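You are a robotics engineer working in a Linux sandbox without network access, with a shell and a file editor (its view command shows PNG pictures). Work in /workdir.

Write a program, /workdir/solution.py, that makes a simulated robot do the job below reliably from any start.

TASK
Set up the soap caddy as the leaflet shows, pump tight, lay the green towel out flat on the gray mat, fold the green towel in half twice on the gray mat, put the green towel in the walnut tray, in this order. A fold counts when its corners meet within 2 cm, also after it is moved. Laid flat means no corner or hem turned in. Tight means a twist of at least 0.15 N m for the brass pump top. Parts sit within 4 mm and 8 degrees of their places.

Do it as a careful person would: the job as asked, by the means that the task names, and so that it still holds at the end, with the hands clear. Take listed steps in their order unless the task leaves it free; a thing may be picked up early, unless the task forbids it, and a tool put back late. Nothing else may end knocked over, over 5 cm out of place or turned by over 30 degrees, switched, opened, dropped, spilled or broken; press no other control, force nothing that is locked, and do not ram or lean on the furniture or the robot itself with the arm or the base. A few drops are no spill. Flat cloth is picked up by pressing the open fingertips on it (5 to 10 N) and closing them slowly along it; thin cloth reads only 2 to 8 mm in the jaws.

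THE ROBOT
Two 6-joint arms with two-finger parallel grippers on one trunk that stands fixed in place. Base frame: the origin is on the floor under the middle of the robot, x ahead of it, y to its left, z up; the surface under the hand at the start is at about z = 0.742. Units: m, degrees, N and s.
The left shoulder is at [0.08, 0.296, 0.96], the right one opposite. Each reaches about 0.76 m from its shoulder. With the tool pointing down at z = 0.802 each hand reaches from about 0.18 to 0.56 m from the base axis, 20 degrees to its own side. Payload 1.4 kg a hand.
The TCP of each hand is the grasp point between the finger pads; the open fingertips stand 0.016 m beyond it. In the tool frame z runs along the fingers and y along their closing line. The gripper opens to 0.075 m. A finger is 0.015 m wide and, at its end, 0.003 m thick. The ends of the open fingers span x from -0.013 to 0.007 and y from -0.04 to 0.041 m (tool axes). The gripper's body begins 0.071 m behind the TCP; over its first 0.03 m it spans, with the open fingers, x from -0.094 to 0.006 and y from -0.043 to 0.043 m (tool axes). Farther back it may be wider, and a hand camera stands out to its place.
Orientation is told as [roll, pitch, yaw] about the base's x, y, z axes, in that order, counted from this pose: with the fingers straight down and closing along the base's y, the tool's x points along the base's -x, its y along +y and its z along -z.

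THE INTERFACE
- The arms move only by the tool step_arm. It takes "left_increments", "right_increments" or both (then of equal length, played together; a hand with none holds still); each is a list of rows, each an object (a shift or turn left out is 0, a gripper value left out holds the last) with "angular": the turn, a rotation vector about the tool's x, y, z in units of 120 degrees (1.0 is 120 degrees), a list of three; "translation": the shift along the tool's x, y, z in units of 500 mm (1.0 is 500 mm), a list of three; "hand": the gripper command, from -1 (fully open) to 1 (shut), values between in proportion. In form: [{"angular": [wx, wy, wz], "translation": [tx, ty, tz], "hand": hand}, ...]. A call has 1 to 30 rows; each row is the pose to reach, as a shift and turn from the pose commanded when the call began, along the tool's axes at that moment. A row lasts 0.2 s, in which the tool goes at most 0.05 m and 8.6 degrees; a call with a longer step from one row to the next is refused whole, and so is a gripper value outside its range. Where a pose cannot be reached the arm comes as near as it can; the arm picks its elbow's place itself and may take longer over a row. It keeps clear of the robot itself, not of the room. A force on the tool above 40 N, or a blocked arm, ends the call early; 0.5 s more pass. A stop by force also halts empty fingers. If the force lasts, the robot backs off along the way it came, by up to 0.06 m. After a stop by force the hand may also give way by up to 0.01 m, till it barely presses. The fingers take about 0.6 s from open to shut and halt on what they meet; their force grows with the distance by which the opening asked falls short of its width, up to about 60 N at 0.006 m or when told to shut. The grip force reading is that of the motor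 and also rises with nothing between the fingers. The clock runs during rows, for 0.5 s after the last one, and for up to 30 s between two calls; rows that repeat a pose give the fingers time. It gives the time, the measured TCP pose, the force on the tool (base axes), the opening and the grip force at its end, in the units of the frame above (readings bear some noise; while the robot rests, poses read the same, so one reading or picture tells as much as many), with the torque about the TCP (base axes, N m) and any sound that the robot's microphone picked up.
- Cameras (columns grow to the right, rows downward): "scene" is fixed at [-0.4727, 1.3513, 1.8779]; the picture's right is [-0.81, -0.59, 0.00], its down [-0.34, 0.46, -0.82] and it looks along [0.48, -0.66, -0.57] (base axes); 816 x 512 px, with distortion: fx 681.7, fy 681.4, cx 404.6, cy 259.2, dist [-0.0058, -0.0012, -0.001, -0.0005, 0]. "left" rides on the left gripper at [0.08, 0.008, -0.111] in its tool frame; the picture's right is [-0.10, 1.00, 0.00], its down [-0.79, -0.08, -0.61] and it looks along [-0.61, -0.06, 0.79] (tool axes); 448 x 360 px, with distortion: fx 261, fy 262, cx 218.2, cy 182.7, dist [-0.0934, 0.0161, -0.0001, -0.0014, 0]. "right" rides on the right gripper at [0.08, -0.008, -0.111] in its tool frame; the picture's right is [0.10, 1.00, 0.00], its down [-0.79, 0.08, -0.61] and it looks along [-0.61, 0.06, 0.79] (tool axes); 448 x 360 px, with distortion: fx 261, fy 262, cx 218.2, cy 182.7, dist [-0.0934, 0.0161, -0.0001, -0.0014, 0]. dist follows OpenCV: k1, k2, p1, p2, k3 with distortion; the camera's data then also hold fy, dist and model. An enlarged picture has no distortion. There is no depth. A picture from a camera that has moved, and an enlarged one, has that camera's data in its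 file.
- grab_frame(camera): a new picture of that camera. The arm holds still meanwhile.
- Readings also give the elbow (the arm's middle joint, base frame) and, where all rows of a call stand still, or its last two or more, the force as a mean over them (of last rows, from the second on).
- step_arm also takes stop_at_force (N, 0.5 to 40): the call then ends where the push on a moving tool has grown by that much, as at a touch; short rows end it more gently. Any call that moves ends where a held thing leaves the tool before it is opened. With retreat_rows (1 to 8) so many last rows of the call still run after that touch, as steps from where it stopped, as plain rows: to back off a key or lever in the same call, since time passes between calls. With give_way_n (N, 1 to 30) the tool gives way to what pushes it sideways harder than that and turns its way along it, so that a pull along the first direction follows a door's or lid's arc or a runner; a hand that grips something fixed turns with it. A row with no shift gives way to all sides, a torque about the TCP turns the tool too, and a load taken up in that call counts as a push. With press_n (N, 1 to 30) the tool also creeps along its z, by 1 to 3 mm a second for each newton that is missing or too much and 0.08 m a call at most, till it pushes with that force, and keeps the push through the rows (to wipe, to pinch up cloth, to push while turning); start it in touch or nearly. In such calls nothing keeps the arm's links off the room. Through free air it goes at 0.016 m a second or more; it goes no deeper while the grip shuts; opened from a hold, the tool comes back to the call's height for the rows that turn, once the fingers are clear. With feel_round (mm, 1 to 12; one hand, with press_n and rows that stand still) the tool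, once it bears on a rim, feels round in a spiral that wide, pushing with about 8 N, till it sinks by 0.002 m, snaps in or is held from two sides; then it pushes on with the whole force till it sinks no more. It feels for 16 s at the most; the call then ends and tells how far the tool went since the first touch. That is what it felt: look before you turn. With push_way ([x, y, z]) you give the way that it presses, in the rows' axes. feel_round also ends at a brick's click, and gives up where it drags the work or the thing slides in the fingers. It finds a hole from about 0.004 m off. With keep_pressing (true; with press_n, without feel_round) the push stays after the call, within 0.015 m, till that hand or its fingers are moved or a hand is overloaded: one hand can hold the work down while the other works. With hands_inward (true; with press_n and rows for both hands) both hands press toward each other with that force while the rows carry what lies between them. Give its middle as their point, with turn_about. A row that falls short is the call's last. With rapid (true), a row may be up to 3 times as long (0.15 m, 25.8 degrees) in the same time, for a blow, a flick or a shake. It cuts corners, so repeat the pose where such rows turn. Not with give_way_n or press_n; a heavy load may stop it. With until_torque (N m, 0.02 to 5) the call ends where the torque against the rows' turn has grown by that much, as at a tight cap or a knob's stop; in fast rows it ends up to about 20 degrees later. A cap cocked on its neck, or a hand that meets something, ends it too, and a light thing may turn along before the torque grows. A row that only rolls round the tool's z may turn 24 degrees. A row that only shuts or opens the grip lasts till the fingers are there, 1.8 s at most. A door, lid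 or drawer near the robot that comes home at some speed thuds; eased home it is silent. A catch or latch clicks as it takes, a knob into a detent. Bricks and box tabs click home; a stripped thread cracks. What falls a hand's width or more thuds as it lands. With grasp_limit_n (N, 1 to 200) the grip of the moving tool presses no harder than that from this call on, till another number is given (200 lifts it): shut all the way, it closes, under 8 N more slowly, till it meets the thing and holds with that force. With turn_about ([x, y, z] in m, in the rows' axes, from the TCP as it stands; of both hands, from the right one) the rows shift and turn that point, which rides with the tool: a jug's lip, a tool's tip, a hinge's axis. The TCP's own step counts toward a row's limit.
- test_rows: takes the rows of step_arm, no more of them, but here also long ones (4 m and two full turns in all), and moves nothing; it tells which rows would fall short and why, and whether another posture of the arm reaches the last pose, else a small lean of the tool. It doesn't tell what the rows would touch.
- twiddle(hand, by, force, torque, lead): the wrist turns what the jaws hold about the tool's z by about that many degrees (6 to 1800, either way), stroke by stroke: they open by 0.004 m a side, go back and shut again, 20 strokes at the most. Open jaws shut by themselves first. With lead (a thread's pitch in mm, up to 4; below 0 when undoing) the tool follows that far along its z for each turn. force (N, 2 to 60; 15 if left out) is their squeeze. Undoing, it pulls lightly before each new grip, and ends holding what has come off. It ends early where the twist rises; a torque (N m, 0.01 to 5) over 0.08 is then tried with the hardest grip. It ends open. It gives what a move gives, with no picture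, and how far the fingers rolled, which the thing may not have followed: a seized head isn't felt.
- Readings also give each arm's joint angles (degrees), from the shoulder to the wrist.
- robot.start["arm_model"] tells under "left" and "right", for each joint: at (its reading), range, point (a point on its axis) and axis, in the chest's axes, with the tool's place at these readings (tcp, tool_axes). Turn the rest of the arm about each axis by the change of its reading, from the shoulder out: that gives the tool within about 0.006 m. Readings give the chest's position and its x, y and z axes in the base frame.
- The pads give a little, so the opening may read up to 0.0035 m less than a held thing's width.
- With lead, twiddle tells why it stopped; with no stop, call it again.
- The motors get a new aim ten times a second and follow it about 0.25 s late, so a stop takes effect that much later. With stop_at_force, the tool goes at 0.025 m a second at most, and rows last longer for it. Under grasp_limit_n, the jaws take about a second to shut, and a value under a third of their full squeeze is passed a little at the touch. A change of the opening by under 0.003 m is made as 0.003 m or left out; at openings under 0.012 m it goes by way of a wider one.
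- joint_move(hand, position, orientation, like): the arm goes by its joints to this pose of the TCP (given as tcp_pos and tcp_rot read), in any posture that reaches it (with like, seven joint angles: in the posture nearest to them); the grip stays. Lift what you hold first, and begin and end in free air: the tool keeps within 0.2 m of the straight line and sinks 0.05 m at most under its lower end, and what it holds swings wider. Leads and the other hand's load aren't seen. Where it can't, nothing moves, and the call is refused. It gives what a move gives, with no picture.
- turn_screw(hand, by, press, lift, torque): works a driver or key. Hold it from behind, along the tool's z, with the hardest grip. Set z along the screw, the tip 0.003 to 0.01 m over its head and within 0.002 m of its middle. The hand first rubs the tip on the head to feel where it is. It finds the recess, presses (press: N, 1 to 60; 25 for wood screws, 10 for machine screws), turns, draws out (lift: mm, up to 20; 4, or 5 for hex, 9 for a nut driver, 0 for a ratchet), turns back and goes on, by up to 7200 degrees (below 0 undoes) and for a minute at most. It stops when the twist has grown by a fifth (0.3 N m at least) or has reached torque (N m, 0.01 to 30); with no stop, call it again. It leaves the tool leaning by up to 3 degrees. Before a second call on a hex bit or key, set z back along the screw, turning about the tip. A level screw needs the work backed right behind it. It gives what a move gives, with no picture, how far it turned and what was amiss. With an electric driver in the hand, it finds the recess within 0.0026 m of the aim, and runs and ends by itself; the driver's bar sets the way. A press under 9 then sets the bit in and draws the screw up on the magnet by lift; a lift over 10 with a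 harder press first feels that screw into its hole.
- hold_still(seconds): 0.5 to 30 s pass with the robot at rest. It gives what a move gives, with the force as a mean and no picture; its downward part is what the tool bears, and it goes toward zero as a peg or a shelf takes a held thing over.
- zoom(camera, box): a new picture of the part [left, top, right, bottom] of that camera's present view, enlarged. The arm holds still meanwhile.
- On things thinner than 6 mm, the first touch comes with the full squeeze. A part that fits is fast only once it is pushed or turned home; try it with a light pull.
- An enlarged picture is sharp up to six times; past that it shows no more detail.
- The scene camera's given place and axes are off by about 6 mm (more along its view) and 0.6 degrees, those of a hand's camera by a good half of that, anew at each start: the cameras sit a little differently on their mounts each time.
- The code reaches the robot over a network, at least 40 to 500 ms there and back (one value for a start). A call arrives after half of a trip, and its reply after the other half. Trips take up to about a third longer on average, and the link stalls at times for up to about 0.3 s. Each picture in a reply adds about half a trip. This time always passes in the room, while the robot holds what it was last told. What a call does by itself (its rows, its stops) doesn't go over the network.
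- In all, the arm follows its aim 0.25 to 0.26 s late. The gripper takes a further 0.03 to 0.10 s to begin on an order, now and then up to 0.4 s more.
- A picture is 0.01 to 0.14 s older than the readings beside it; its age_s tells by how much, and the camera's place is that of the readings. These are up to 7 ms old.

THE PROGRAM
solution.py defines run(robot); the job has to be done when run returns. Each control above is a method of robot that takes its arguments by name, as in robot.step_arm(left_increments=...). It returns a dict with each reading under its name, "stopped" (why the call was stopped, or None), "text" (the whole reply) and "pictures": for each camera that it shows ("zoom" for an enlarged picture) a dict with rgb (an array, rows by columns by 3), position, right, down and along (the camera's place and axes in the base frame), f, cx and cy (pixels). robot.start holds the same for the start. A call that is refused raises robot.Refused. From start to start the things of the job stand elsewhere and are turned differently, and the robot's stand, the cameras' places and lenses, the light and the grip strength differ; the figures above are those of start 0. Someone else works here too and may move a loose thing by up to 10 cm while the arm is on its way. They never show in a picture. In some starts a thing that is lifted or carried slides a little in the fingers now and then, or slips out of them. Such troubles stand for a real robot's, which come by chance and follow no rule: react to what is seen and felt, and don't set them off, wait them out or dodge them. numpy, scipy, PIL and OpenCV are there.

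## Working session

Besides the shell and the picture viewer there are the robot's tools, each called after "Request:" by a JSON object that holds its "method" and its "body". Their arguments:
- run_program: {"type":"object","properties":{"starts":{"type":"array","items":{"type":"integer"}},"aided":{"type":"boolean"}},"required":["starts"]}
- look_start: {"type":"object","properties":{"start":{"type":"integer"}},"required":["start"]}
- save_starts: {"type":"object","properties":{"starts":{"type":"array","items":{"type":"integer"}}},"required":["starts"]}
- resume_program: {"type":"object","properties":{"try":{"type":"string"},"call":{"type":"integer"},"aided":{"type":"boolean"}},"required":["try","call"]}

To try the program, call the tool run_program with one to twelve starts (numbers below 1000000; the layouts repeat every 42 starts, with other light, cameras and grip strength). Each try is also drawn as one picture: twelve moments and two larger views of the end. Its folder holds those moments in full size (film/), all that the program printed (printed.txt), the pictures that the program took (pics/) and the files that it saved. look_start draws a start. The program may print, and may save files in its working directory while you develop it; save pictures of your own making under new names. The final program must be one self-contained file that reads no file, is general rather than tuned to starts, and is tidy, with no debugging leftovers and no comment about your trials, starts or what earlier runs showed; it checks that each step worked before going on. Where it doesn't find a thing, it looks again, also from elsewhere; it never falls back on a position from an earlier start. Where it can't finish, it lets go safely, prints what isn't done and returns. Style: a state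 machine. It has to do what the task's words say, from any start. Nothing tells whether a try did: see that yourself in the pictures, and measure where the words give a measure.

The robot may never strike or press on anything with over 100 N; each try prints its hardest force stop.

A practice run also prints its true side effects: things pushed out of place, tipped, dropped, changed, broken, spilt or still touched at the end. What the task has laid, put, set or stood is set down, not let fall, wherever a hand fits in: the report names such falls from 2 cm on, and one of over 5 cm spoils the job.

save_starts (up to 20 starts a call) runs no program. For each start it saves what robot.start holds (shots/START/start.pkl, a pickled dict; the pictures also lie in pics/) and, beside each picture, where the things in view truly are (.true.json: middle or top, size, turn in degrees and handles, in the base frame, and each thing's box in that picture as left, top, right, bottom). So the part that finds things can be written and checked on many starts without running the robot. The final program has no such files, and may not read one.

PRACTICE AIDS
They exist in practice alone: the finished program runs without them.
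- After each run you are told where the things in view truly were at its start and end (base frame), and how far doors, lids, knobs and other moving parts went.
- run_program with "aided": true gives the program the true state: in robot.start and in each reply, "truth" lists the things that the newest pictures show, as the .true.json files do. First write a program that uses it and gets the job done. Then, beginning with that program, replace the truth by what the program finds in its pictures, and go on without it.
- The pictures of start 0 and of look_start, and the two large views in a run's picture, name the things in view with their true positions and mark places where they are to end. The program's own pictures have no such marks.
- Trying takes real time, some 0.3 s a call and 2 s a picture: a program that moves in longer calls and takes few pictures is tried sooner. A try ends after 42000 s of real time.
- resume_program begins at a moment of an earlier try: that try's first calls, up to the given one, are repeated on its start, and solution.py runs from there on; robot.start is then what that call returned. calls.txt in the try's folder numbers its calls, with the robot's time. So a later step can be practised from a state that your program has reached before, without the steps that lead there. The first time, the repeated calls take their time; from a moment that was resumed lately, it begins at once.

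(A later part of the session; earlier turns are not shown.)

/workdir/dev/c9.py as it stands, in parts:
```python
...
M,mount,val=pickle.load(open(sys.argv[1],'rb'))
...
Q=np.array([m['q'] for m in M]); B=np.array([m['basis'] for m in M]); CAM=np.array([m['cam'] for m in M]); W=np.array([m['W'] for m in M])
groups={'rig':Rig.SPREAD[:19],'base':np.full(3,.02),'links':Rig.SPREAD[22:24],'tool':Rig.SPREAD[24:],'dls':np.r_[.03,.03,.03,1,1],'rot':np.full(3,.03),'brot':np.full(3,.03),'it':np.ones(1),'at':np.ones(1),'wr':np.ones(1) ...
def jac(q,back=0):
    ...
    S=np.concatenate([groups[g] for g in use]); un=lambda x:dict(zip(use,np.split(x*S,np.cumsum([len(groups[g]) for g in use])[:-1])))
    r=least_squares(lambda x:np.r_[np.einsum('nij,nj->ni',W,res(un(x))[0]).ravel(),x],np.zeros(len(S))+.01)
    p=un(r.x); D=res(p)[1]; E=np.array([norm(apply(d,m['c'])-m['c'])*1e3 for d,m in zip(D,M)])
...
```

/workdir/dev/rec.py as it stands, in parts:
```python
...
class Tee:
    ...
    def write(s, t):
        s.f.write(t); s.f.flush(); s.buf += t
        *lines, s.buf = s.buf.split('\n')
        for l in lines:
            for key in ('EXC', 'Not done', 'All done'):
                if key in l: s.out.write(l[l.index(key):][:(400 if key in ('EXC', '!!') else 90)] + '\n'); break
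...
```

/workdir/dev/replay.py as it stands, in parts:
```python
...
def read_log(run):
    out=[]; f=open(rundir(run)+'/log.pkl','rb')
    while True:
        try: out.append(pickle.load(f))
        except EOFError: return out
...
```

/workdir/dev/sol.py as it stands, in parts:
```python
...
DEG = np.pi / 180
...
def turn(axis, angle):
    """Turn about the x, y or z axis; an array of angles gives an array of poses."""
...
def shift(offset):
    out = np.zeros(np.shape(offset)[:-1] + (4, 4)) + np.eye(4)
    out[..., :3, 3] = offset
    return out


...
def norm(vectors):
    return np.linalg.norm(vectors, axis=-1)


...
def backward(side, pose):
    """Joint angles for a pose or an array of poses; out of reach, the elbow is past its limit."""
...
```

```bash
cd /workdir/dev; cat src/70_cloth.py
```

```text
# ---------------------------------------------------------------- seeing and holding cloth

TOWEL_SIZES = np.array([(0.355, 0.255), (0.355, 0.128), (0.18, 0.13)])
NEAT = ((0.958, 0.015, 40), (0.95, 0.012, 40), (0.92, 0.012, 130))
TIP = np.array([0.0, 0.0, FINGERTIP])
AHEAD, LEFT = np.eye(3)[:2]
EMPTY = 0.0008
HOVER = 0.06


def on_mat(place, height=0.0):
    return np.append(place[:2], MAT_TOP + height)


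def fingertips(arm):
    return apply(arm.pose(), TIP)


def corner_pinch(corner, yaw=None):
    """The spot, yaws and opening for a pinch at a corner; unless a yaw is given, the jaws close across it."""
    tip, inward = corner
    return on_mat(tip + 0.018 * inward), bearing(inward) + np.array([0, np.pi]) if yaw is None else [yaw], 0.05


class Patch:
    """The towel as these views show it from above: its outline, and where that runs out of sight.

    The smallest rectangle around it has its length along a direction that points to the left.
    """
    CELL = 0.002

    def __init__(self, views, around, solids, layers=1, reach=0.4):
        self.views, self.solids = views, solids
        green, hidden = True, False
        for height in (0.002 * layers, 0.005 * layers):
            self.chart = Chart(around[:2] - reach, around[:2] + reach, MAT_TOP + height, self.CELL)
            total, count = self.chart.votes(views, GREEN, solids)
            green, hidden = green & (total > 0.5 * count), hidden | (count == 0)
        green = cv2.morphologyEx(cv2.morphologyEx(np.uint8(green), cv2.MORPH_OPEN, disc(1)), cv2.MORPH_CLOSE, disc(3))
        rings = cv2.findContours(green, cv2.RETR_EXTERNAL, cv2.CHAIN_APPROX_NONE)[0]
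        ring = max(rings, key=cv2.contourArea, default=np.zeros((3, 1, 2), np.int32))
        self.area = cv2.contourArea(ring) * self.CELL ** 2
        self.outline = self.chart.place(ring[:, 0])
        self.mask = cv2.drawContours(np.zeros_like(green), [ring], 0, 1, -1)
        self.inside = self.chart.points[self.mask > 0]
        self.middle = self.inside.mean(0)
        self.unsure = self.outline[cv2.dilate(np.uint8(hidden), disc(3))[ring[:, 0, 1], ring[:, 0, 0]] > 0]
        box = self.chart.place(cv2.boxPoints(cv2.minAreaRect(ring)))
        sides = sorted(np.diff(box[:3], axis=0), key=norm, reverse=True)
        self.size = norm(np.array(sides))
        self.along = heading(bearing(sides[0]) % np.pi)
        self.across = np.cross(self.along, UP)

    def corner(self, way, near=None, within=0.04):
        """The outline's farthest point that way (near a place, if given), and the direction from it into the cloth."""
        reach = self.outline @ unit(way)
        if near is not None:
            reach -= 10 * np.maximum(norm((self.outline - near)[:, :2]) - within, 0)
        tip = self.outline[reach > reach.max() - 0.0015]
        tip = tip[norm(tip - self.outline[reach.argmax()]) < 0.015].mean(0)
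        inside = self.inside - tip
        return tip, unit(inside[norm(inside) < 0.04].sum(0))

    def sharp_corners(self):
        before, after = (unit(np.roll(self.outline, k, 0) - self.outline) for k in (14, -14))
        sharpness = norm(before + after) * np.sign(np.cross(before, after)[:, 2])
        found = []
        while sharpness.max() > 1:
            best = sharpness.argmax()
            found.append(self.corner(-before[best] - after[best], self.outline[best], 0.01))
            sharpness[norm(self.outline - self.outline[best]) < 0.035] = 0
        return found

    def square_corner(self, end, side):
        """Where a rectangular towel has its corner: at the left or right end (1, -1), far or near (1, -1)."""
        return self.corner(end * self.along + side * self.across)[0]

    def end(self, end):
        """The middle of a rectangular towel's left or right end."""
        return (self.square_corner(end, 1) + self.square_corner(end, -1)) / 2

    def misfit(self, folds):
        """How far the outline and its corners are off the rectangle of a towel with so many folds."""
        half, axes = TOWEL_SIZES[folds] / 2, np.array([self.along, self.across])
        signs = np.array(list(itertools.product((-1, 1), repeat=2)))
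        corners = np.array([self.square_corner(*sign) for sign in signs])
        short = (half - (corners - self.middle) @ axes.T * signs).sum(-1) / np.sqrt(2)
        beyond = (np.abs((self.outline - self.middle) @ axes.T) - half).max(-1)
        return max(short.max(), np.abs(beyond).max())

    def share(self, folds=0):
        """Its area as a share of that of a towel with so many folds."""
        return self.area / TOWEL_SIZES[folds].prod()

    def creases(self):
        """How many cells well within the outline show an edge or a ridge of cloth."""
        counts = []
        for view in self.views:
            light = blur(np.log(sample(view.rgb[..., 1], view.project(self.chart.points)) + 4), 1.0)
            within = cv2.erode(self.mask * view.shows(self.chart.points, self.solids), disc(8)) > 0
            counts.append((np.hypot(*np.gradient(light))[within] > 0.045).sum())
        return max(counts)

    def is_neat(self, folds):
        """Whether it is a towel that lies flat or evenly folded, with no corner or hem turned in."""
        share, misfit, creases = NEAT[folds]
        return self.share(folds) > share and self.misfit(folds) < misfit and self.creases() < creases

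    def overhang(self, pose, size):
        """How far the outline passes beyond a rectangle."""
        return (np.abs(apply(inverse(pose), self.outline)[:, :2]) - np.array(size[:2]) / 2).max()

    def hem(self, start, end):
        """From 0 to 1: how plainly an edge of cloth runs all the way from one place to another."""
        across = np.cross(UP, unit(end - start)) * np.linspace(-0.008, 0.008, 17)[:, None]
        strip = np.linspace(start, end, 100)[:, None] + across
        total, count = np.zeros((2, len(strip)))
        for view in self.views:
            light = np.log(sample(view.rgb, view.project(strip)) + 4)
            contrast = norm(np.diff(cv2.GaussianBlur(light, (0, 0), 0.7, sigmaY=3), axis=1)).max(1) / 0.025
            contrast += np.ptp(sample(view.likeness(GREEN), view.project(strip)), axis=1) > 0.8
            seen = view.shows(strip, self.solids).all(1)
            total, count = total + seen * np.minimum(contrast, 1), count + seen
        return (total / np.maximum(count, 1)).sum() / max((count > 0).sum(), 1)

    def edge(self, side):
        """The left and right corners on the far (1) or near (-1) side of a towel that lies about flat."""
        return [self.corner(end * LEFT + side * AHEAD) for end in (1, -1)]

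    def upper_edge(self):
        """The left and right corners of the upper flap's long edge, for a towel folded along its diagonal."""
        edges = []
        for end in (1, -1):
            wedge, inward = self.corner(end * LEFT), -end * LEFT
            starts = [wedge[0] + 0.06 * inward + rise * AHEAD for rise in np.arange(0.025, 0.066, 0.01)]
            ends = [wedge[0] + 0.18 * inward + rise * AHEAD for rise in np.arange(0.09, 0.151, 0.01)]
            plain = max(self.hem(*pair) for pair in itertools.product(starts, ends))
            edges.append(([wedge, self.corner(AHEAD + 0.7 * inward)][::end], plain))
        print(' flaps', [round(e[1], 2) for e in edges])  # DEV
        return ranked(edges)[0][0]


class Hands:
    """Pinches cloth, and leads it along paths of the fingertips with one hand or both.

    The steadier they are, the less the hands tilt or swerve to ease their reach.
    """

    def __init__(self, body, steadiness=1):
        self.body, self.steadiness = body, steadiness

    def patch(self, views, around, layers=1, reach=0.4):
        tray = self.body.things['tray']
        return Patch(views, around, self.body.solids(tray) + ROBOT_BODY, layers, reach)

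    def strain(self, arm, poses, opening, shun_other=True):
        """The cost of each of these hand poses in reach and room."""
        joints = arm.solve(poses)
        cost = shortfall(np.minimum(leeway(joints), joints[..., 2] - 43 * DEG), -DEG, 12 * DEG)
        obstacles = self.body.obstacles(arm)[:None if shun_other else -1]
        some = np.isfinite(cost)
        room = arm.room(joints[some], obstacles, finger_points(opening)[::2] - [0, 0, 0.012])
        cost[some] += shortfall(room, 0.0, 0.012)
        return cost

    def go_to_best(self, arm, poses, costs):
        if not np.isfinite(costs.min()):
            raise Setback(f'the {arm.side} hand lacks the reach or the room')
        self.body.travel(arm, poses[costs.argmin()])

    def approaches(self, arm, spot, yaws, opening, lean=0.0):
        """Hand poses for a pinch at a spot, turned about to one of the yaws, and their costs."""
        yaw, swerve, tilt = grid(yaws, np.arange(-60, 61, 5) * DEG, np.arange(-30, 51, 5) * DEG)
        poses = hand_pose(spot + opening / 2 * abs(np.sin(lean)) * UP, yaw + swerve, tilt, lean) @ shift(-TIP)
        costs = self.strain(arm, poses, opening) + self.strain(arm, raised(poses, HOVER), opening)
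        costs += self.steadiness * (3 * tilt ** 2 + 6 * swerve ** 2)
        return poses, costs + 0.3 * wrap(yaw - arm.outward(spot)) ** 2

    def poise(self, arm, spot, yaws, opening, lean=0.0):
        """Brings the open hand over a spot; gives the pose to pinch in."""
        poses, costs = self.approaches(arm, spot, yaws, opening, lean)
        p = poses[costs.argmin()]; print('poise', arm.side, spot * 1e3, round(costs.min(), 1), np.array([wrap(bearing(p[:3, 1]) - np.pi / 2 - yaws[0], np.pi), np.arcsin(p[2, 0])]) / DEG)  # DEV
        arm.opening = opening
        self.go_to_best(arm, raised(poses, HOVER), costs)
        return poses[costs.argmin()]

    def drift(self, arm, mark, outward, layers=1):
        """How far a mark on the outline lies from where it was taken to be, as the poised hand's camera shows it."""
        patch = self.patch([self.body.picture(arm)], mark, layers, 0.05)
        offset = on_mat(patch.corner(outward, mark, 0.015)[0]) - on_mat(mark)
        print(' drift', arm.side, offset * 1e3)  # DEV
        if norm(offset) > 0.025:
            raise Setback('the towel has moved')
        return offset

    def poise_at_corner(self, arm, corner, yaw=None):
        pose = self.poise(arm, *corner_pinch(corner, yaw))
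        return shift(self.drift(arm, corner[0], -corner[1])) @ pose

    def pinch(self, poses, squeeze=20):
        """Comes down to these poses (by arm), presses the fingertips on the cloth and closes them along it."""
        body = self.body
        for height in (0.015, 0.0):
            body.follow({arm: [raised(pose, height)] for arm, pose in poses.items()}, pace=0.01)
        rows = {f'{arm.side}_increments': [as_row(np.eye(4), arm.opening * min(1, k / 8)) for k in range(11, -2, -1)]
                for arm in poses}
        if not body.send(**rows, press_n=5, grasp_limit_n=squeeze):
            body.set_jaws(poses, 0.0, squeeze, wait=3)
        for arm in poses:
            arm.opening = 0.0
            print(' pinched', arm.side, arm.width, between(poses[arm], arm.pose())[0] * 1e3)  # DEV
        if min(arm.width for arm in poses) < EMPTY:
            raise Setback('the jaws missed the towel')

    def course(self, arm, points, yaws, partner):
        """Hand poses along a path of the fingertips: steady, upright and near the yaws, as reach and room allow.

        Where the other hand has a path too, each arm keeps to its side of the middle between the two.
        """
        swerve, tilt = grid(np.arange(-60, 61, 15) * DEG, np.arange(-30, 81, 10) * DEG)
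        poses = hand_pose(points[:, None], yaws[:, None] + swerve, tilt) @ shift(-TIP)
        costs = self.strain(arm, poses, 0.005, partner is None) + self.steadiness * (tilt ** 2 + swerve ** 2)
        if partner is not None:
            centres, radii = arm.balls(arm.solve(poses))
            room = arm.way * (centres - (points + partner)[:, None, None] / 2)[..., 1] - radii
            costs += np.clip(1 - room.min(-1) / 0.015, 0, 4) ** 2
        before, total, trail = arm.pose()[None], np.zeros(1), []
        for row, cost in zip(poses, costs):
            steps = total + 8 * cdist(row[:, :3, :3].reshape(-1, 9), before[:, :3, :3].reshape(-1, 9)) ** 2
            before, total = row, steps.min(1) + cost
            trail.append(steps.argmin(1))
        if not np.isfinite(total.min()):
            raise Setback(f'the {arm.side} hand cannot lead the towel there')
        chosen = [total.argmin()]
        for previous in trail[:0:-1]:
            chosen.append(previous[chosen[-1]])
        print(' course', arm.side, np.array([swerve[chosen[0]], tilt[chosen[0]]]) / DEG, end='')  # DEV
        return poses[np.arange(len(points)), chosen[::-1]]

    def lead(self, ways, yaws=None, pace=0.025):
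        """Moves the fingertips through points (equally many, by arm), the hands turning toward the yaws."""
        corners = {arm: np.vstack([fingertips(arm), way]) for arm, way in ways.items()}
        lengths = np.max([norm(np.diff(points, axis=0)) for points in corners.values()], 0)
        moments = np.hstack([np.linspace(k, k + 1, int(length / 0.03) + 2)[1:] for k, length in enumerate(lengths)])
        paths, courses = {arm: resample(points, range(len(points)), moments) for arm, points in corners.items()}, {}
        for arm, path in paths.items():
            turns = hand_yaw(arm) + np.linspace(0, wrap(yaws[arm] - hand_yaw(arm)) if yaws else 0, len(moments))
            courses[arm] = self.course(arm, path, turns, paths.get(self.body.other(arm)))
        for poses in zip(*courses.values()) if len(ways) == 2 else ():
            one, other = (arm.obstacle(arm.solve(pose)) for arm, pose in zip(courses, poses))
            if gap(one.centres, one.radii, [other]) < 0.005:
                raise Setback('the hands would meet')
        self.carry(courses, pace)
        for arm in ways if len(ways) == 2 else ():
            self.note_pull(arm, courses[arm][-1])

    def carry(self, courses, pace):
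        if not self.body.follow(courses, pace=pace) or min(arm.width for arm in courses) < EMPTY:
            raise Setback('the towel slipped or caught on something')

    def note_pull(self, arm, goal):
        """Taut cloth holds a hand back from its goal; the next move must not add that to the command again."""
        away = unit(fingertips(arm) - fingertips(self.body.other(arm)))
        behind = max(between(arm.pose(), goal)[0] @ away, 0.0)
        arm.wind = arm.wind + arm.solve(shift(behind * away) @ arm.pose()) - arm.solve(arm.pose())

    def let_go(self, arms, opening=0.045):
        self.body.set_jaws(arms, opening, wait=3)
        for arm in arms:
            self.body.rise(arm)

    def stand_by(self, arm):
        """Swings the arm out of the other's way, as far as there is room."""
        swings = np.arange(-10, 26, 5)
        poses = np.array([self.body.posture(arm, swing, 0.26, 0.99, 10) for swing in swings])
        self.go_to_best(arm, poses, self.strain(arm, poses, OPEN) - 0.01 * swings)

    def lookout(self, arm, upward=0.0):
        """A view of the mat from high over the hand's half of it."""
        mat = self.body.things['mat'].pose[:3, 3]
        height, tilt = grid(np.arange(0.28, 0.43, 0.01), np.arange(0, 31, 5) * DEG)
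        eyes = mat + np.stack([-0.16 - height * np.tan(tilt + 3 * DEG), 0.15 * arm.way + 0 * tilt, height], -1)
        poses = hand_pose(eyes, 0, tilt + upward) @ shift(-arm.rig.mount()[:3, 3])
        arm.opening = 0.015
        self.go_to_best(arm, poses, self.strain(arm, poses, 0.02) + tilt - 8 * height)
        return self.body.picture(arm)
```

```bash
cd /workdir/dev; cat src/80_towel.py
```

```text
# ---------------------------------------------------------------- spreading, folding and stowing the towel

HANDY_REACH = 0.42
NEAREST_HEM = 0.232
FIRM = 200


class Laundry:
    """The steps with the towel. Paths are given as (ahead, left, up) from the middle of the working place."""

    def __init__(self, body, scout):
        self.body, self.scout, self.hands = body, scout, Hands(body)
        self.mat, self.tray = body.things['mat'], body.things['tray']
        self.both = (body.left, body.right)

    def centre(self):
        """Where the flat towel's middle is to lie: on the mat, as handy for the arms as that allows."""
        middle = on_mat(self.mat.pose[:3, 3])
        return middle + np.clip((HANDY_REACH * AHEAD - middle) * [0.35, 0.1, 0], -0.015, 0.022)

    def lies_well(self, patch):
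        """Whether the towel is on the mat, and not too near the robot for upright hands."""
        return patch.overhang(self.mat.pose, MAT_SIZE) < 0.014 and patch.outline[:, 0].min() > NEAREST_HEM

    def span(self):
        return norm(fingertips(self.body.left) - fingertips(self.body.right))

    def look(self, layers=1):
        """The towel on the mat, as both cameras show it."""
        crossing_first = sorted(self.both, key=lambda arm: arm.way * (fingertips(arm) - self.centre())[1])
        views = [self.hands.lookout(arm) for arm in crossing_first]
        patch = self.hands.patch(views, self.centre(), layers)
        if len(patch.unsure):
            views += [self.hands.lookout(arm, 20 * DEG) for arm in self.both]
            patch = self.hands.patch(views, self.centre(), layers)
        return patch

    def look_at(self, arm, place, layers):
        views = []
        for distance in (0.32, 0.3):
            self.body.aim(arm, on_mat(place, 0.02), distance, views, 25 * DEG)
            views.append(self.body.picture(arm))
        return self.hands.patch(views, place, layers)

    def locate(self, layers):
        """The towel wherever it lies: on the mat, else as the hand on its side of the table sees it."""
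        patch = self.look(layers)
        if patch.area > 0.006 and abs(patch.middle[1] - self.centre()[1]) < 0.19:
            return patch
        for arm in self.both[::-1]:
            self.hands.stand_by(self.body.other(arm))
            patch = self.hands.patch(self.scout.sweep(arm), self.centre() + [0.1, 0.3 * arm.way, 0], 4)
            if patch.area > 0.006:
                return self.look_at(arm, patch.middle, 4)
        raise Setback('the towel was not found')

    def lead_both(self, path, span, toe=None, pace=0.025):
        """Leads the hands abreast along a path of (ahead, up), turning them outward to the toe (degrees)."""
        points = self.centre() + np.insert(path, 1, 0, axis=1)
        yaws = None if toe is None else {arm: arm.way * toe * DEG for arm in self.both}
        self.hands.lead({arm: points + span / 2 * arm.way * LEFT for arm in self.both}, yaws, pace)

    def stretch(self, ahead, height, most, toe):
        """Brings the hands abreast and draws them apart until the cloth between them is taut."""
        self.lead_both([(ahead, height)], self.span(), toe)
        while self.span() < most - 0.02:
            before = self.span()
            self.lead_both([(ahead, height)], min(before + 0.045, most))
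            print(' span', round(self.span() * 1e3), end='')  # DEV
            if self.span() < before + 0.015:
                break

    def put_down(self):
        """Lowers what the hands hold of the towel, away from the caddy and the table's edge."""
        places = {arm: fingertips(arm) - self.centre() for arm in self.both if not arm.opening and arm.width > EMPTY}
        for arm in [arm for arm, place in places.items() if place[2] < 0.04]:
            self.hands.let_go([arm])
            self.hands.stand_by(arm)
            del places[arm]
        for arm, place in places.items():
            if place[2] > 0.2 and len(places) == 1:
                place[:2] = -0.04, 0.13 * arm.way
        if places:
            self.hands.lead({arm: [self.centre() + np.clip(place, [-0.1, -1, 0], [0.12, 0.19, 0.03])]
                             for arm, place in places.items()})
            self.hands.let_go(places)

    def take_heap(self, patch):
        """Pinches the towel as it lies, by a tip that is easy to get at, else by its nearest edge. Gives the arm."""
        hands, random, aside = self.hands, self.body.random, patch.middle[1] - self.centre()[1]
        arm = self.body.left if (patch.middle[1] if abs(aside) < 0.15 else aside) > 0 else self.body.right
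        hands.stand_by(self.body.other(arm))
        tips = patch.sharp_corners() + [patch.corner(-heading(arm.outward(patch.middle) + random.normal() / 2))]
        costs = [hands.approaches(arm, *corner_pinch(tip))[1].min() + 0.4 * rank + 1.2 * random.random()
                 for rank, tip in enumerate(tips)]
        costs[-1] += 1
        print('tips', np.array(costs))  # DEV
        hands.pinch({arm: hands.poise_at_corner(arm, tips[np.argmin(costs)])})
        return arm

    def trail(self, arm):
        """Lets the towel hang from one hand, then lays it out toward that hand's side, its lowest corner trailing."""
        hands, side, here = self.hands, arm.way * LEFT, on_mat(fingertips(arm))
        middle = self.centre() + [-0.04, 0.01 if arm.way > 0 else -0.06, 0]
        inward = unit(middle - here)
        lift = [here + 0.04 * inward + 0.2 * UP, here + 0.12 * inward + 0.34 * UP, middle - 0.18 * side + 0.4 * UP]
        hands.lead({arm: lift}, {arm: -50 * arm.way * DEG})
        arc = [middle + out * side + up * UP for out, up in ((-0.12, 0.36), (0.04, 0.24), (0.18, 0.1))]
        hands.lead({arm: arc}, {arm: -70 * arm.way * DEG})

    def take_tail(self, arm):
        """Pinches the tip that trails on this hand's side while the other hand holds the towel."""
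        for last in (False, True):
            tail = self.hands.patch([self.hands.lookout(arm)], self.centre()).corner(arm.way * LEFT)
            if norm(tail[0] - fingertips(self.body.other(arm))) < 0.19:
                raise Setback('the towel hangs in a lump')
            try:
                return self.hands.pinch({arm: self.hands.poise_at_corner(arm, tail)})
            except Setback:
                if last:
                    raise
                self.hands.let_go([arm])

    def shake_out(self, patch):
        """Passes the towel from hand to hand until they hold opposite corners, and lays it down doubled."""
        arm = self.take_heap(patch)
        for passes_left in range(6, -1, -1):
            self.trail(arm)
            self.take_tail(self.body.other(arm))
            note(self, 'trail %s %.3f' % (arm.side, self.span()))  # DEV
            self.stretch(-0.03, 0.1, 0.43, -35)
            note(self, 'stretched %.3f' % self.span())  # DEV
            if self.span() > 0.39 or not passes_left:
                break
            self.lead_both([(-0.03, 0.035)], self.span() - 0.01)
            self.hands.let_go([arm])
            self.hands.stand_by(arm)
            arm = self.body.other(arm)
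        span = self.span() - 0.006
        self.lead_both([(0, 0.24), (0.14, 0.24)], span, -50)
        note(self, 'diagonal %.3f' % self.span(), 1)  # DEV
        arc = [(0.13, 0.215), (0.07, 0.19), (0, 0.15), (-0.07, 0.08), (-0.11, 0.02), (-0.115, 0.006)]
        self.lead_both(arc, span, -70)
        self.hands.let_go(self.both)

    def lay_out(self, edge, way):
        """Lifts the towel by the corners of a long edge and lays it down in a shallow arc, ahead (1) or back (-1)."""
        hands, normal = self.hands, np.cross(edge[0][0] - edge[1][0], UP)
        hands.pinch({arm: hands.poise_at_corner(arm, corner, bearing(normal) + arm.way * way * 35 * DEG)
                     for arm, corner in zip(self.both, edge)})
        note(self, 'edge %d' % way)  # DEV
        hands.lead({arm: [fingertips(arm) + 0.08 * UP] for arm in self.both})
        self.stretch(0, 0.25, 0.34, 20 * way)
        span = self.span() - 0.003
        self.lead_both([(-0.14 * way, 0.25)], span)
        note(self, 'hang %.3f' % self.span(), 1)  # DEV
        arc = np.array([(-0.135, 0.22), (-0.07, 0.19), (0, 0.135), (0.06, 0.07), (0.1, 0.02), (0.115, 0.003)])
        self.lead_both(arc * [way, 1], span, 35 * way)
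        hands.let_go(self.both)

    def folder(self):
        """The arm that reaches farther across the mat."""
        return self.body.left if self.centre()[1] > 0.03 else self.body.right

    def far_corners(self, patch, expected):
        """The far corners of the lower layer, by arm, as the cameras of the folding hands show them."""
        return {arm: self.hands.patch([self.body.picture(arm)], place, 1, 0.07)
                .corner(arm.way * patch.along + patch.across, place)[0] for arm, place in expected.items()}

    def fold_lengthwise(self, patch):
        """Lays the near edge on the far one with both hands; a far towel is drawn closer on the way.

        The hands stop short by the hem that they hold, which unrolls as they open and go on. The upper
        layer goes a little aside, as the inside of the second fold will push it out again.
        """
        hands, ahead, poses = Hands(self.body, 25), patch.across, {}
        for arm in self.both:
            tip, outward = patch.square_corner(arm.way, -1), arm.way * patch.along
            pose = hands.poise(arm, on_mat(tip + 0.012 * ahead - 0.02 * outward), [bearing(-outward)], 0.04)
            poses[arm] = shift(hands.drift(arm, tip, outward - ahead)) @ pose
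        hands.pinch(poses, FIRM)
        note(self, 'pinched')  # DEV

        def lead(origins, path):
            hands.lead({arm: [on_mat(origins[arm] + forth * ahead, up) for forth, up in path] for arm in self.both},
                       pace=0.013)

        draw = np.clip(patch.middle[0] + 0.05 - HANDY_REACH, 0, 0.11)
        lead({arm: fingertips(arm) for arm in self.both}, [(-draw, 0.03), (0.033 - draw, 0.055), (0.113 - draw, 0.09)])
        corners = self.far_corners(patch, {arm: patch.square_corner(arm.way, 1) - (draw + 0.01) * ahead
                                           for arm in self.both})
        goals = {arm: corners[arm] - 0.035 * ahead - (0.017 * arm.way + 0.009 * self.folder().way) * patch.along
                 for arm in self.both}
        note(self, 'apex', 1)  # DEV
        lead(goals, [(-0.035, 0.065), (-0.015, 0.045), (0, 0.03)])
        lead(goals, [(0, 0.02)])
        note(self, 'over')  # DEV
        self.body.set_jaws(self.both, 0.03, wait=3)
        self.body.follow({arm: raised(shift(0.025 * ahead) @ arm.pose(), np.array([0.002, 0.03, 0.06]))
                          for arm in self.both}, pace=0.012)
        for arm, corner in corners.items():
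            outline = hands.patch([self.body.picture(arm)], corner, 2, 0.05).outline
            print(' beyond', round(((outline - corner) @ ahead).max() * 1e3), end='')  # DEV
            if ((outline - corner) @ ahead).max() > 0.022:
                raise Setback('the corners do not meet')

    def pinch_end(self, arm, patch, end, bite, opening, layers, lean=0.0):
        """Pinches the middle of the folded towel's left or right end, the outer finger coming down beside it."""
        outward, mark = end * patch.along, patch.end(end)
        pose = self.hands.poise(arm, on_mat(mark - bite * outward), [bearing(patch.across)], opening, end * lean)
        self.hands.pinch({arm: shift(self.hands.drift(arm, mark, outward, layers) @ outward * outward) @ pose}, FIRM)

    def fold_across(self, patch):
        """Lays one end on the other with one hand, drawing the towel within reach; the other hand's camera watches."""
        hands, arm = self.hands, self.folder()
        watcher, onward = self.body.other(arm), -arm.way * patch.along
        self.pinch_end(arm, patch, arm.way, 0.012, 0.055, 2)
        note(self, 'pinched')  # DEV
        draw = np.clip(abs(patch.end(watcher.way)[1] - ARM_BASE[arm.side][1]) - 0.39, 0, 0.09)
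        path = [(0.01 - draw / 3, 0.04), (0.02 - draw, 0.06), (0.12 - draw, 0.11)]
        hands.lead({arm: [on_mat(patch.end(arm.way) + forth * onward, up) for forth, up in path]}, pace=0.015)
        seen = hands.patch([self.body.picture(watcher)], patch.end(watcher.way) - draw * onward, 2, 0.11)
        goal = np.mean([seen.corner(onward + side * patch.across,
                                    patch.square_corner(watcher.way, side) - draw * onward)[0] for side in (-1, 1)], 0)
        print(' end', draw, (goal - patch.end(watcher.way)) * 1e3)  # DEV
        hands.stand_by(watcher)
        for path in ([(0.175, 0.135), (0.09, 0.09), (0.04, 0.045)], [(0.038, 0.032)]):
            hands.lead({arm: [on_mat(goal - back * onward, up) for back, up in path]}, pace=0.015)
        note(self, 'over', 1)  # DEV
        hands.let_go([arm], 0.04)

    def look_in_tray(self):
        """Finds the tray anew, and gives what shows of the towel in and around it."""
        arm = self.body.right
        if self.tray.pose is None:
            self.scout.search(arm, self.tray, [])
        patch = self.look_at(arm, self.tray.centre(), 4)
        if not self.scout.confirm(patch.views[-1:], self.tray):
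            self.scout.search(arm, self.tray, patch.views)
        return patch

    def stow(self, patch):
        """Draws the folded towel into the tray by its right end, which keeps its layers in line."""
        hands, arm = self.hands, self.body.right
        hands.stand_by(self.body.left)
        self.look_in_tray()
        self.pinch_end(arm, patch, -1, 0.025, OPEN, 4, 14 * DEG)
        note(self, 'pinched')  # DEV
        swing = wrap(bearing(self.tray.pose[:3, 1]) - bearing(patch.along), np.pi)
        move = shift(self.tray.pose[:3, 3] + 0.006 * (UP - AHEAD)) @ turn('z', swing) @ shift(-on_mat(patch.middle))
        path = [(0, 0), (0, 0.03), (-0.02, 0.06), (0.13, 0.06), (0.04, 0.05), (0.01, 0.025), (0.01, 0.004)]
        stops = np.array([shift(back * patch.along + up * UP) @ arm.pose() for back, up in path])
        stops[3:] = move @ stops[3:]
        stops = [stop for k, stop in enumerate(stops) if k not in (3, 4) or stop[1, 3] < stops[2, 1, 3]]
        for part in (stops[:-1], stops[-2:]):
            hands.carry({arm: np.vstack([line(a, b, 0.004, 2 * DEG) for a, b in zip(part, part[1:])])}, 0.015)
        hands.let_go([arm], 0.06)
```

```bash
cd /workdir/dev; export OMP_NUM_THREADS=1; python - <<'E'
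s=open('c9.py').read()
s=s.replace("'wr':np.ones(1)}","'wr':np.ones(1),'clip':np.ones(1),'scale':np.ones(1),'nrm':np.ones(1),'tanh':np.ones(1),'h1':np.full(12,.02),'gain':np.full(6,.02)}")
s=s.replace("        q=q+dq\n","""        if 'clip' in p: c=.08*np.exp(.5*p['clip']); dq=np.clip(dq,-c,c)
        if 'tanh' in p: c=.1*np.exp(.5*p['tanh']); dq=c*np.tanh(dq/c)
        if 'scale' in p: c=.08*np.exp(.5*p['scale']); dq=dq*np.minimum(1,c/np.abs(dq).max(1,keepdims=True))
        if 'nrm' in p: c=.12*np.exp(.5*p['nrm']); dq=dq*np.minimum(1,c/norm(dq)[:,None])
        q=q+dq
    if 'h1' in p: q=q+np.sin(Q)*p['h1'][:6]+np.cos(Q)*p['h1'][6:]
    if 'gain' in p: q=q+(Q-Q.mean(0))*p['gain']
""")
s=s.replace("np.zeros(len(S))+.01)","np.concatenate([np.r_[val[19:22]/.03,-1,0] if g=='dls' else val[:19]/groups[g] if g=='rig' else np.zeros(len(groups[g]))+.01 for g in use]))")
open('c10.py','w').write(s)
E
time python c10.py c6_2.pkl base dls dls,clip dls,scale dls,nrm dls,tanh dls,clip,gain dls,scale,gain dls,gain base,gain dls,h1 gain h1
```

```text
['rig', 'base'] 917 rms 5.13 max 14.8 
    rig[-2,-41,-23,178,21,-27,22,-15,10,4,0,0,0,-2,-4,7,-4,4,4] base[24,4,-14]
['rig', 'dls'] 487 rms 3.30 max 9.3 lam 0.0738 w 5.363
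    rig[1,-19,8,151,22,-23,6,-17,10,5,0,0,0,-1,-2,3,-6,3,3] dls[34,5,-9,390,2884]
['rig', 'dls', 'clip'] 389 rms 2.85 max 8.1 lam 0.0594 w 2.582
    rig[0,-2,15,138,22,-23,-5,-17,9,2,0,0,0,-1,-1,3,-5,3,3] dls[31,4,-7,172,2152] clip[1261]
['rig', 'dls', 'scale'] 274 rms 2.08 max 7.9 lam 0.0276 w 1.206
    rig[-1,-15,13,120,24,-25,8,-5,7,2,0,0,0,-1,-1,3,-2,4,4] dls[31,5,-3,-594,1391] scale[1433]
['rig', 'dls', 'nrm'] 276 rms 2.10 max 8.0 lam 0.0263 w 1.004
    rig[-1,-16,12,121,24,-25,9,-5,7,2,0,0,0,-1,-1,3,-2,5,4] dls[30,5,-3,-642,1208] nrm[1071]
['rig', 'dls', 'tanh'] 311 rms 2.37 max 7.6 lam 0.0320 w 0.688
    rig[1,1,9,130,23,-23,-6,-10,8,1,0,0,0,-1,-1,3,-3,5,4] dls[30,4,-7,-446,831] tanh[2095]
['rig', 'dls', 'clip', 'gain'] 441 rms 2.93 max 9.3 lam 0.0492 w 0.816
    rig[-1,-18,-6,152,21,-24,10,-19,8,-2,0,0,0,-1,0,2,-4,3,2] dls[27,3,-12,-16,1000] clip[612] gain[-6,-22,7,-1,1,0]
['rig', 'dls', 'scale', 'gain'] 266 rms 2.03 max 7.7 lam 0.0276 w 1.203
    rig[-2,1,12,115,24,-25,-3,-2,7,8,0,0,0,-1,-1,2,-2,4,4] dls[31,5,-2,-596,1389] scale[1451] gain[-1,14,1,4,11,0]
['rig', 'dls', 'gain'] 468 rms 3.23 max 8.5 lam 0.0698 w 5.031
    rig[1,6,17,137,22,-23,-12,-12,10,2,0,0,0,-1,-1,2,-6,4,3] dls[34,5,-7,334,2820] gain[2,20,-3,4,-3,0]
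['rig', 'base', 'gain'] 731 rms 4.33 max 9.5 
    rig[-2,-1,-1,173,22,-26,-12,-18,1,-1,0,0,0,-2,-3,5,-4,4,4] base[25,4,-16] gain[-3,10,-32,-35,-9,0]
['rig', 'dls', 'h1'] 399 rms 2.96 max 7.9 lam 0.0583 w 3.731
    rig[10,-2,28,116,28,-23,-14,-1,6,2,0,0,0,-1,-1,3,-4,4,3] dls[31,4,-8,153,2521] h1[-3,22,-39,20,-1,0,-9,2,7,17,-6,1]
['rig', 'gain'] 2193 rms 6.77 max 17.4 
    rig[-8,65,-99,175,20,-30,18,-28,8,-10,0,0,0,-1,-6,9,-6,2,1] gain[-36,-72,-15,-13,-5,-1]
['rig', 'h1'] 1873 rms 6.17 max 17.5 
    rig[-1,39,-61,168,19,-30,7,-3,2,-4,0,0,0,0,-5,8,-3,2,1] h1[-41,-37,-83,-2,5,0,4,66,12,11,4,8]
real	0m2.985s
user	0m2.843s
sys	0m0.052s
```

```bash
cd /workdir/dev; export OMP_NUM_THREADS=1; time python c10.py c6_2.pkl dls,nrm,at dls,scale,at dls,nrm,it dls,scale,it dls,nrm,it,at dls,scale,it,at dls,nrm,rot dls,nrm,tool dls,nrm,base dls,nrm,wr dls,nrm,links dls,nrm,it,at,rot,tool,links,base dls,scale,it,at,rot,tool,links,base dls,it,at
```

```text
['rig', 'dls', 'nrm', 'at'] 251 rms 2.02 max 6.7 lam 0.0224 w 1.307
    rig[-2,-10,4,124,23,-25,7,-4,7,5,0,0,0,-1,-2,4,-3,4,3] dls[29,5,-3,-803,1471] nrm[967] at[712]
['rig', 'dls', 'scale', 'at'] 249 rms 2.00 max 6.7 lam 0.0234 w 1.302
    rig[-2,-9,4,123,23,-25,7,-4,7,5,0,0,0,-1,-2,4,-3,4,3] dls[29,5,-3,-760,1468] scale[1334] at[711]
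['rig', 'dls', 'nrm', 'it'] 272 rms 2.10 max 8.4 lam 0.0170 w 0.835
    rig[-2,-11,6,124,24,-25,8,-6,7,2,0,0,0,-1,-1,3,-2,4,4] dls[29,5,-3,-1078,1024] nrm[936] it[-351]
['rig', 'dls', 'scale', 'it'] 270 rms 2.07 max 8.3 lam 0.0171 w 0.856
    rig[-2,-10,7,122,24,-25,7,-5,7,2,0,0,0,-1,-1,3,-3,4,4] dls[29,5,-2,-1074,1048] scale[1318] it[-323]
['rig', 'dls', 'nrm', 'it', 'at'] 249 rms 2.01 max 6.1 lam 0.0303 w 1.754
    rig[-2,-13,8,122,23,-25,7,-4,7,6,0,0,0,-1,-2,4,-2,4,3] dls[29,5,-3,-502,1766] nrm[1044] it[317] at[872]
['rig', 'dls', 'scale', 'it', 'at'] 247 rms 1.99 max 6.1 lam 0.0304 w 1.698
    rig[-2,-12,8,122,23,-25,7,-4,7,5,0,0,0,-1,-2,4,-3,4,3] dls[29,5,-3,-497,1734] scale[1412] it[297] at[859]
['rig', 'dls', 'nrm', 'rot'] 165 rms 1.89 max 5.6 lam 0.0146 w 0.931
    rig[-3,0,-2,127,27,-21,4,-1,7,5,0,0,0,-1,-2,3,-3,3,2] dls[29,5,-1,-1231,1132] nrm[926] rot[10,-9,8]
['rig', 'dls', 'nrm', 'tool'] 276 rms 2.10 max 8.0 lam 0.0260 w 1.339
    rig[-1,-16,12,121,24,-24,9,-5,7,2,0,0,0,0,0,1,-2,5,4] dls[30,5,-3,-654,1496] nrm[1077] tool[-1,-1,2]
['rig', 'dls', 'nrm', 'base'] 274 rms 2.09 max 7.9 lam 0.0258 w 1.154
    rig[0,-15,14,120,24,-24,8,-5,7,2,0,0,0,-1,-1,3,-2,4,4] dls[31,6,-2,-660,1347] nrm[1116] base[0,-1,0]
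['rig', 'dls', 'nrm', 'wr'] 276 rms 2.10 max 8.0 lam 0.0267 w 1.191
    rig[-1,-16,12,121,24,-25,9,-5,7,2,0,0,0,-1,-1,3,-2,5,4] dls[30,5,-3,-626,1378] nrm[1073] wr[438]
['rig', 'dls', 'nrm', 'links'] 275 rms 2.08 max 7.7 lam 0.0236 w 1.128
    rig[-1,-13,12,120,24,-25,8,-6,7,2,0,0,0,-1,-1,3,-2,4,4] dls[31,5,-3,-752,1324] nrm[1105] links[0,-1]
['rig', 'dls', 'nrm', 'it', 'at', 'rot', 'tool', 'links', 'base'] 158 rms 1.87 max 5.7 lam 0.0118 w 0.630
    rig[-1,1,-1,131,28,-19,4,-3,7,4,0,0,0,0,-1,1,-4,3,2] dls[29,7,-1,-1445,741] nrm[816] it[-96] at[-307] rot[12,-11,7] tool[0,-1,2] links[0,0] base[1,-2,0]
['rig', 'dls', 'scale', 'it', 'at', 'rot', 'tool', 'links', 'base'] 157 rms 1.84 max 5.5 lam 0.0133 w 0.695
    rig[-1,0,0,129,28,-19,4,-2,7,5,0,0,0,0,-1,1,-3,3,2] dls[28,7,0,-1323,841] scale[1248] it[-17] at[-237] rot[12,-11,7] tool[0,-1,2] links[0,0] base[2,-2,-1]
['rig', 'dls', 'it', 'at'] 466 rms 3.22 max 7.5 lam 0.0727 w 5.746
    rig[1,-19,10,149,21,-23,4,-15,10,8,0,0,0,-1,-2,4,-6,3,2] dls[34,4,-9,375,2952] it[634] at[823]
real	0m5.865s
user	0m5.821s
sys	0m0.036s
```

```bash
cd /workdir/dev; export OMP_NUM_THREADS=1; cat replay.py | head -70; ls ../runs/056_start2; cat lq.py
```

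```text
import sys,pickle,glob,os
sys.path.insert(0,'/workdir/dev')
for _f in ('/workdir/dev/sol.py','/workdir/dev/rec.py'): exec(compile(open(_f).read(),_f,'exec'))
def rundir(r): return sorted(glob.glob(f'/workdir/runs/*{r}'))[-1]
def read_log(run):
    out=[]; f=open(rundir(run)+'/log.pkl','rb')
    while True:
        try: out.append(pickle.load(f))
        except EOFError: return out
def read_ims(run):
    out={}; f=open(rundir(run)+'/ims.pkl','rb')
    while True:
        try: n,b=pickle.load(f); out[n]=b
        except Exception: return out
class End(BaseException): pass
class Replay:
    offline=True
    class Refused(Exception): pass
    def __init__(s,run,at=None):
        s.dir=rundir(run); L=read_log(run); s.log={e[0]:e for e in L}; s.start=L[0][3]; s.n=L[0][0] if at is None else at; s.views={}
        s.ims=read_ims(run)
    def get(s,n):
        r=dict(s.log[n][3])
        r['pictures']={k:dict(p,rgb=cv2.imdecode(s.ims[n],1)[:,:,::-1]) for k,p in r['pictures'].items() if k=='zoom'}
        return r
    def __getattr__(s,name):
        if name.startswith('__'): raise AttributeError(name)
        def call(**kw):
            s.n+=1
            if s.n not in s.log: raise End()
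            if name=='zoom':
                while s.log[s.n][1]!='zoom':
                    s.n+=1
                    if s.n not in s.log: raise End()
            elif s.log[s.n][1]=='zoom':
                s.n-=1; return s.get(max(k for k in s.log if k<=s.n and s.log[k][1]!='zoom'))
            return s.get(s.n)
        return call
def draw(view,things=(),k=1,text=None):
    im=cv2.resize(np.clip(view.rgb[:,:,::-1]*(.7+.3*view.free[...,None]),0,255).astype(np.uint8),None,fx=k,fy=k,interpolation=cv2.INTER_CUBIC)
    for t in things:
        if t.pose is None: continue
        P,_,_=view.outline(t,t.pose); P=P[view.shows(P,others(things,t))]
        for u in view.project(P): cv2.circle(im,tuple(np.round((u+.5)*k-.5).astype(int).tolist()),1,(0,255,0),-1)
    cv2.putText(im,str(text or getattr(view,'n','')),(3,14),0,.5,(0,255,255),1)
    return im
def sheet(ims,cols,out='/workdir/dev/a.png',scale=1):
    h=max(i.shape[0] for i in ims); w=max(i.shape[1] for i in ims); M=np.zeros((-(-len(ims)//cols)*h,cols*w,3),np.uint8)
    for k,i in enumerate(ims): M[k//cols*h:k//cols*h+i.shape[0],k%cols*w:k%cols*w+i.shape[1]]=i
    cv2.imwrite(out,cv2.resize(M,None,fx=scale,fy=scale,interpolation=cv2.INTER_AREA))
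calls.txt
cp_35.pkl
film
film.png
ims.pkl
log.pkl
out.txt
pics
printed.txt
solution.py
import pickle,sys,numpy as np
np.set_printoptions(precision=1,suppress=True,linewidth=200)
def load(run):
    f=open(f'/workdir/runs/{run}/log.pkl','rb'); L=[]
    while True:
        try: L.append(pickle.load(f))
        except Exception: return L
if __name__=='__main__':
    a,b=map(int,sys.argv[2].split('-')); side=sys.argv[3] if len(sys.argv)>3 else 'left'
    for n,name,kw,r in load(sys.argv[1]):
        if a<=n<=b:
            if name=='zoom':
                print(n,'zoom',[(t['name'].split()[-1],t.get('centre'),t.get('yaw'),t.get('tilt')) for t in r.get('truth') or [] if t['name'].endswith(tuple(sys.argv[4:]) or ('bottle','top'))]); continue
            rows=kw.get(side+'_increments') or []
            print(n,len(rows),np.array(r[side+'_tcp_pos'])*1e3,r[side+'_tcp_rot'],'F',r[side+'_contact_force'],'T',r[side+'_wrist_torque'],'w',r[side+'_grip_width'],r[side+'_gripper_force'],(r['stopped'] or '')[:40])
```

```bash
cd /workdir/dev; export OMP_NUM_THREADS=1; python - <<'E'
from replay import *
L=read_log('056_start2')
last=None
for n,name,kw,r in L:
    if name!='zoom' and 30<n<80:
        k=[k for k in r if 'joint' in k and 'left' in k][0]
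        roll,pitch,yaw=np.array(r['left_tcp_rot'])*DEG
        pose=shift(r['left_tcp_pos'])@turn('z',yaw)@turn('y',pitch)@turn('x',roll)@turn('y',np.pi)
        q=backward('left',pose)/DEG
        print(n,np.array(r[k]),q.round(1), r['left_elbow'])
E
```

```text
32 [-57.6   2.7   0.  126.5  49.4  45.1 -87.3] [ 57.6   2.7 126.6  49.3  44.9  87.3] [0.0782, 0.328, 1.2241]
34 [ -33.    32.7    0.    74.4   80.1   66.1 -108.9] [ 33.   32.7  74.4  80.2  24.  108.9] [0.196, 0.3878, 1.1819]
36 [ -13.    51.8    0.    53.1   71.    85.9 -105.3] [ 13.   51.8  53.   71.1   4.1 105.3] [0.2821, 0.3509, 1.1228]
38 [ -12.9   46.2    0.    49.8   72.7   85.9 -105. ] [ 12.9  46.1  49.9  72.6   4.1 105.1] [0.2649, 0.3469, 1.143]
40 [ -13.1   36.5    0.    51.2   72.4   86.  -105.2] [ 13.1  36.4  51.4  72.3   4.  105.2] [0.233, 0.34, 1.1721]
42 [ -12.8   28.4    0.    51.1   72.3   85.9 -104.7] [ 12.8  28.5  51.   72.4   4.1 104.7] [0.202, 0.3321, 1.192]
44 [-12.9  45.4   0.   50.6  71.6  86.5 -69.8] [12.9 45.4 50.7 71.6  3.4 69.8] [0.263, 0.3459, 1.1449]
46 [-13.2  45.4   0.   51.   72.7  85.6 -35.4] [13.2 45.5 50.9 72.8  4.4 35.4] [0.2629, 0.347, 1.145]
48 [-12.9  45.4   0.   50.8  72.2  85.7  -0.1] [12.9 45.5 50.6 72.3  4.2  0.1] [0.2631, 0.346, 1.1449]
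50 [-13.1  44.9   0.   51.1  71.6  86.4  35.3] [ 13.1  45.   51.   71.6   3.6 -35.3] [0.261, 0.3469, 1.1469]
52 [-12.9  44.8   0.   51.2  72.7  85.7  69.8] [ 12.9  44.7  51.3  72.6   4.3 -69.7] [0.2611, 0.346, 1.1471]
54 [-13.2  44.6   0.   51.6  71.   86.1 105. ] [  13.2   44.6   51.7   71.     3.8 -105. ] [0.26, 0.3469, 1.148]
56 [ -12.9   45.6    0.    49.2   73.5  119.8 -104.5] [ 12.8  45.6  49.2  73.5 -29.8 104.4] [0.2631, 0.3458, 1.1451]
58 [ -13.3   45.3    0.    51.7   71.8  105.1 -105.4] [ 13.3  45.3  51.7  71.8 -15.2 105.5] [0.2621, 0.348, 1.1461]
60 [ -12.7   43.6    0.    51.6   71.8   75.2 -104.6] [ 12.6  43.7  51.4  71.9  14.7 104.5] [0.2572, 0.344, 1.1511]
62 [ -13.1   45.     0.    49.9   72.8   60.  -105.4] [ 13.1  45.   49.8  72.9  29.9 105.4] [0.261, 0.3471, 1.147]
64 [   0.    45.4    0.    52.    71.4   85.4 -104.7] [  0.   45.3  52.1  71.4   4.6 104.7] [0.2679, 0.2999, 1.145]
66 [ -24.9   44.8    0.    51.1   71.6   86.  -105.6] [ 24.9  44.8  51.2  71.6   4.1 105.6] [0.2469, 0.387, 1.1469]
68 [ -38.2   45.1    0.    50.1   72.9   86.  -104.8] [ 38.3  45.1  50.1  72.9   4.  104.9] [0.2219, 0.4279, 1.1459]
70 [ -13.1   44.8    0.    52.4   54.2   86.3 -104.7] [ 13.1  44.9  52.2  54.3   3.7 104.7] [0.2611, 0.347, 1.147]
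72 [ -12.9   45.     0.    50.2   79.8   85.8 -105.4] [ 12.9  45.1  50.1  79.9   4.2 105.3] [0.2609, 0.3461, 1.1471]
74 [ -13.4   45.     0.    42.3   73.8   85.9 -105.1] [ 13.4  45.1  42.2  73.9   4.1 105.1] [0.261, 0.3479, 1.147]
76 [ -12.6   45.     0.    61.3   71.    86.2 -104.9] [ 12.6  45.1  61.1  71.1   3.8 104.9] [0.2621, 0.3451, 1.147]
78 [ -13.    44.9    0.    69.8   72.2   85.8 -105.1] [ 13.   44.9  69.9  72.1   4.2 105.1] [0.261, 0.3461, 1.1469]
```

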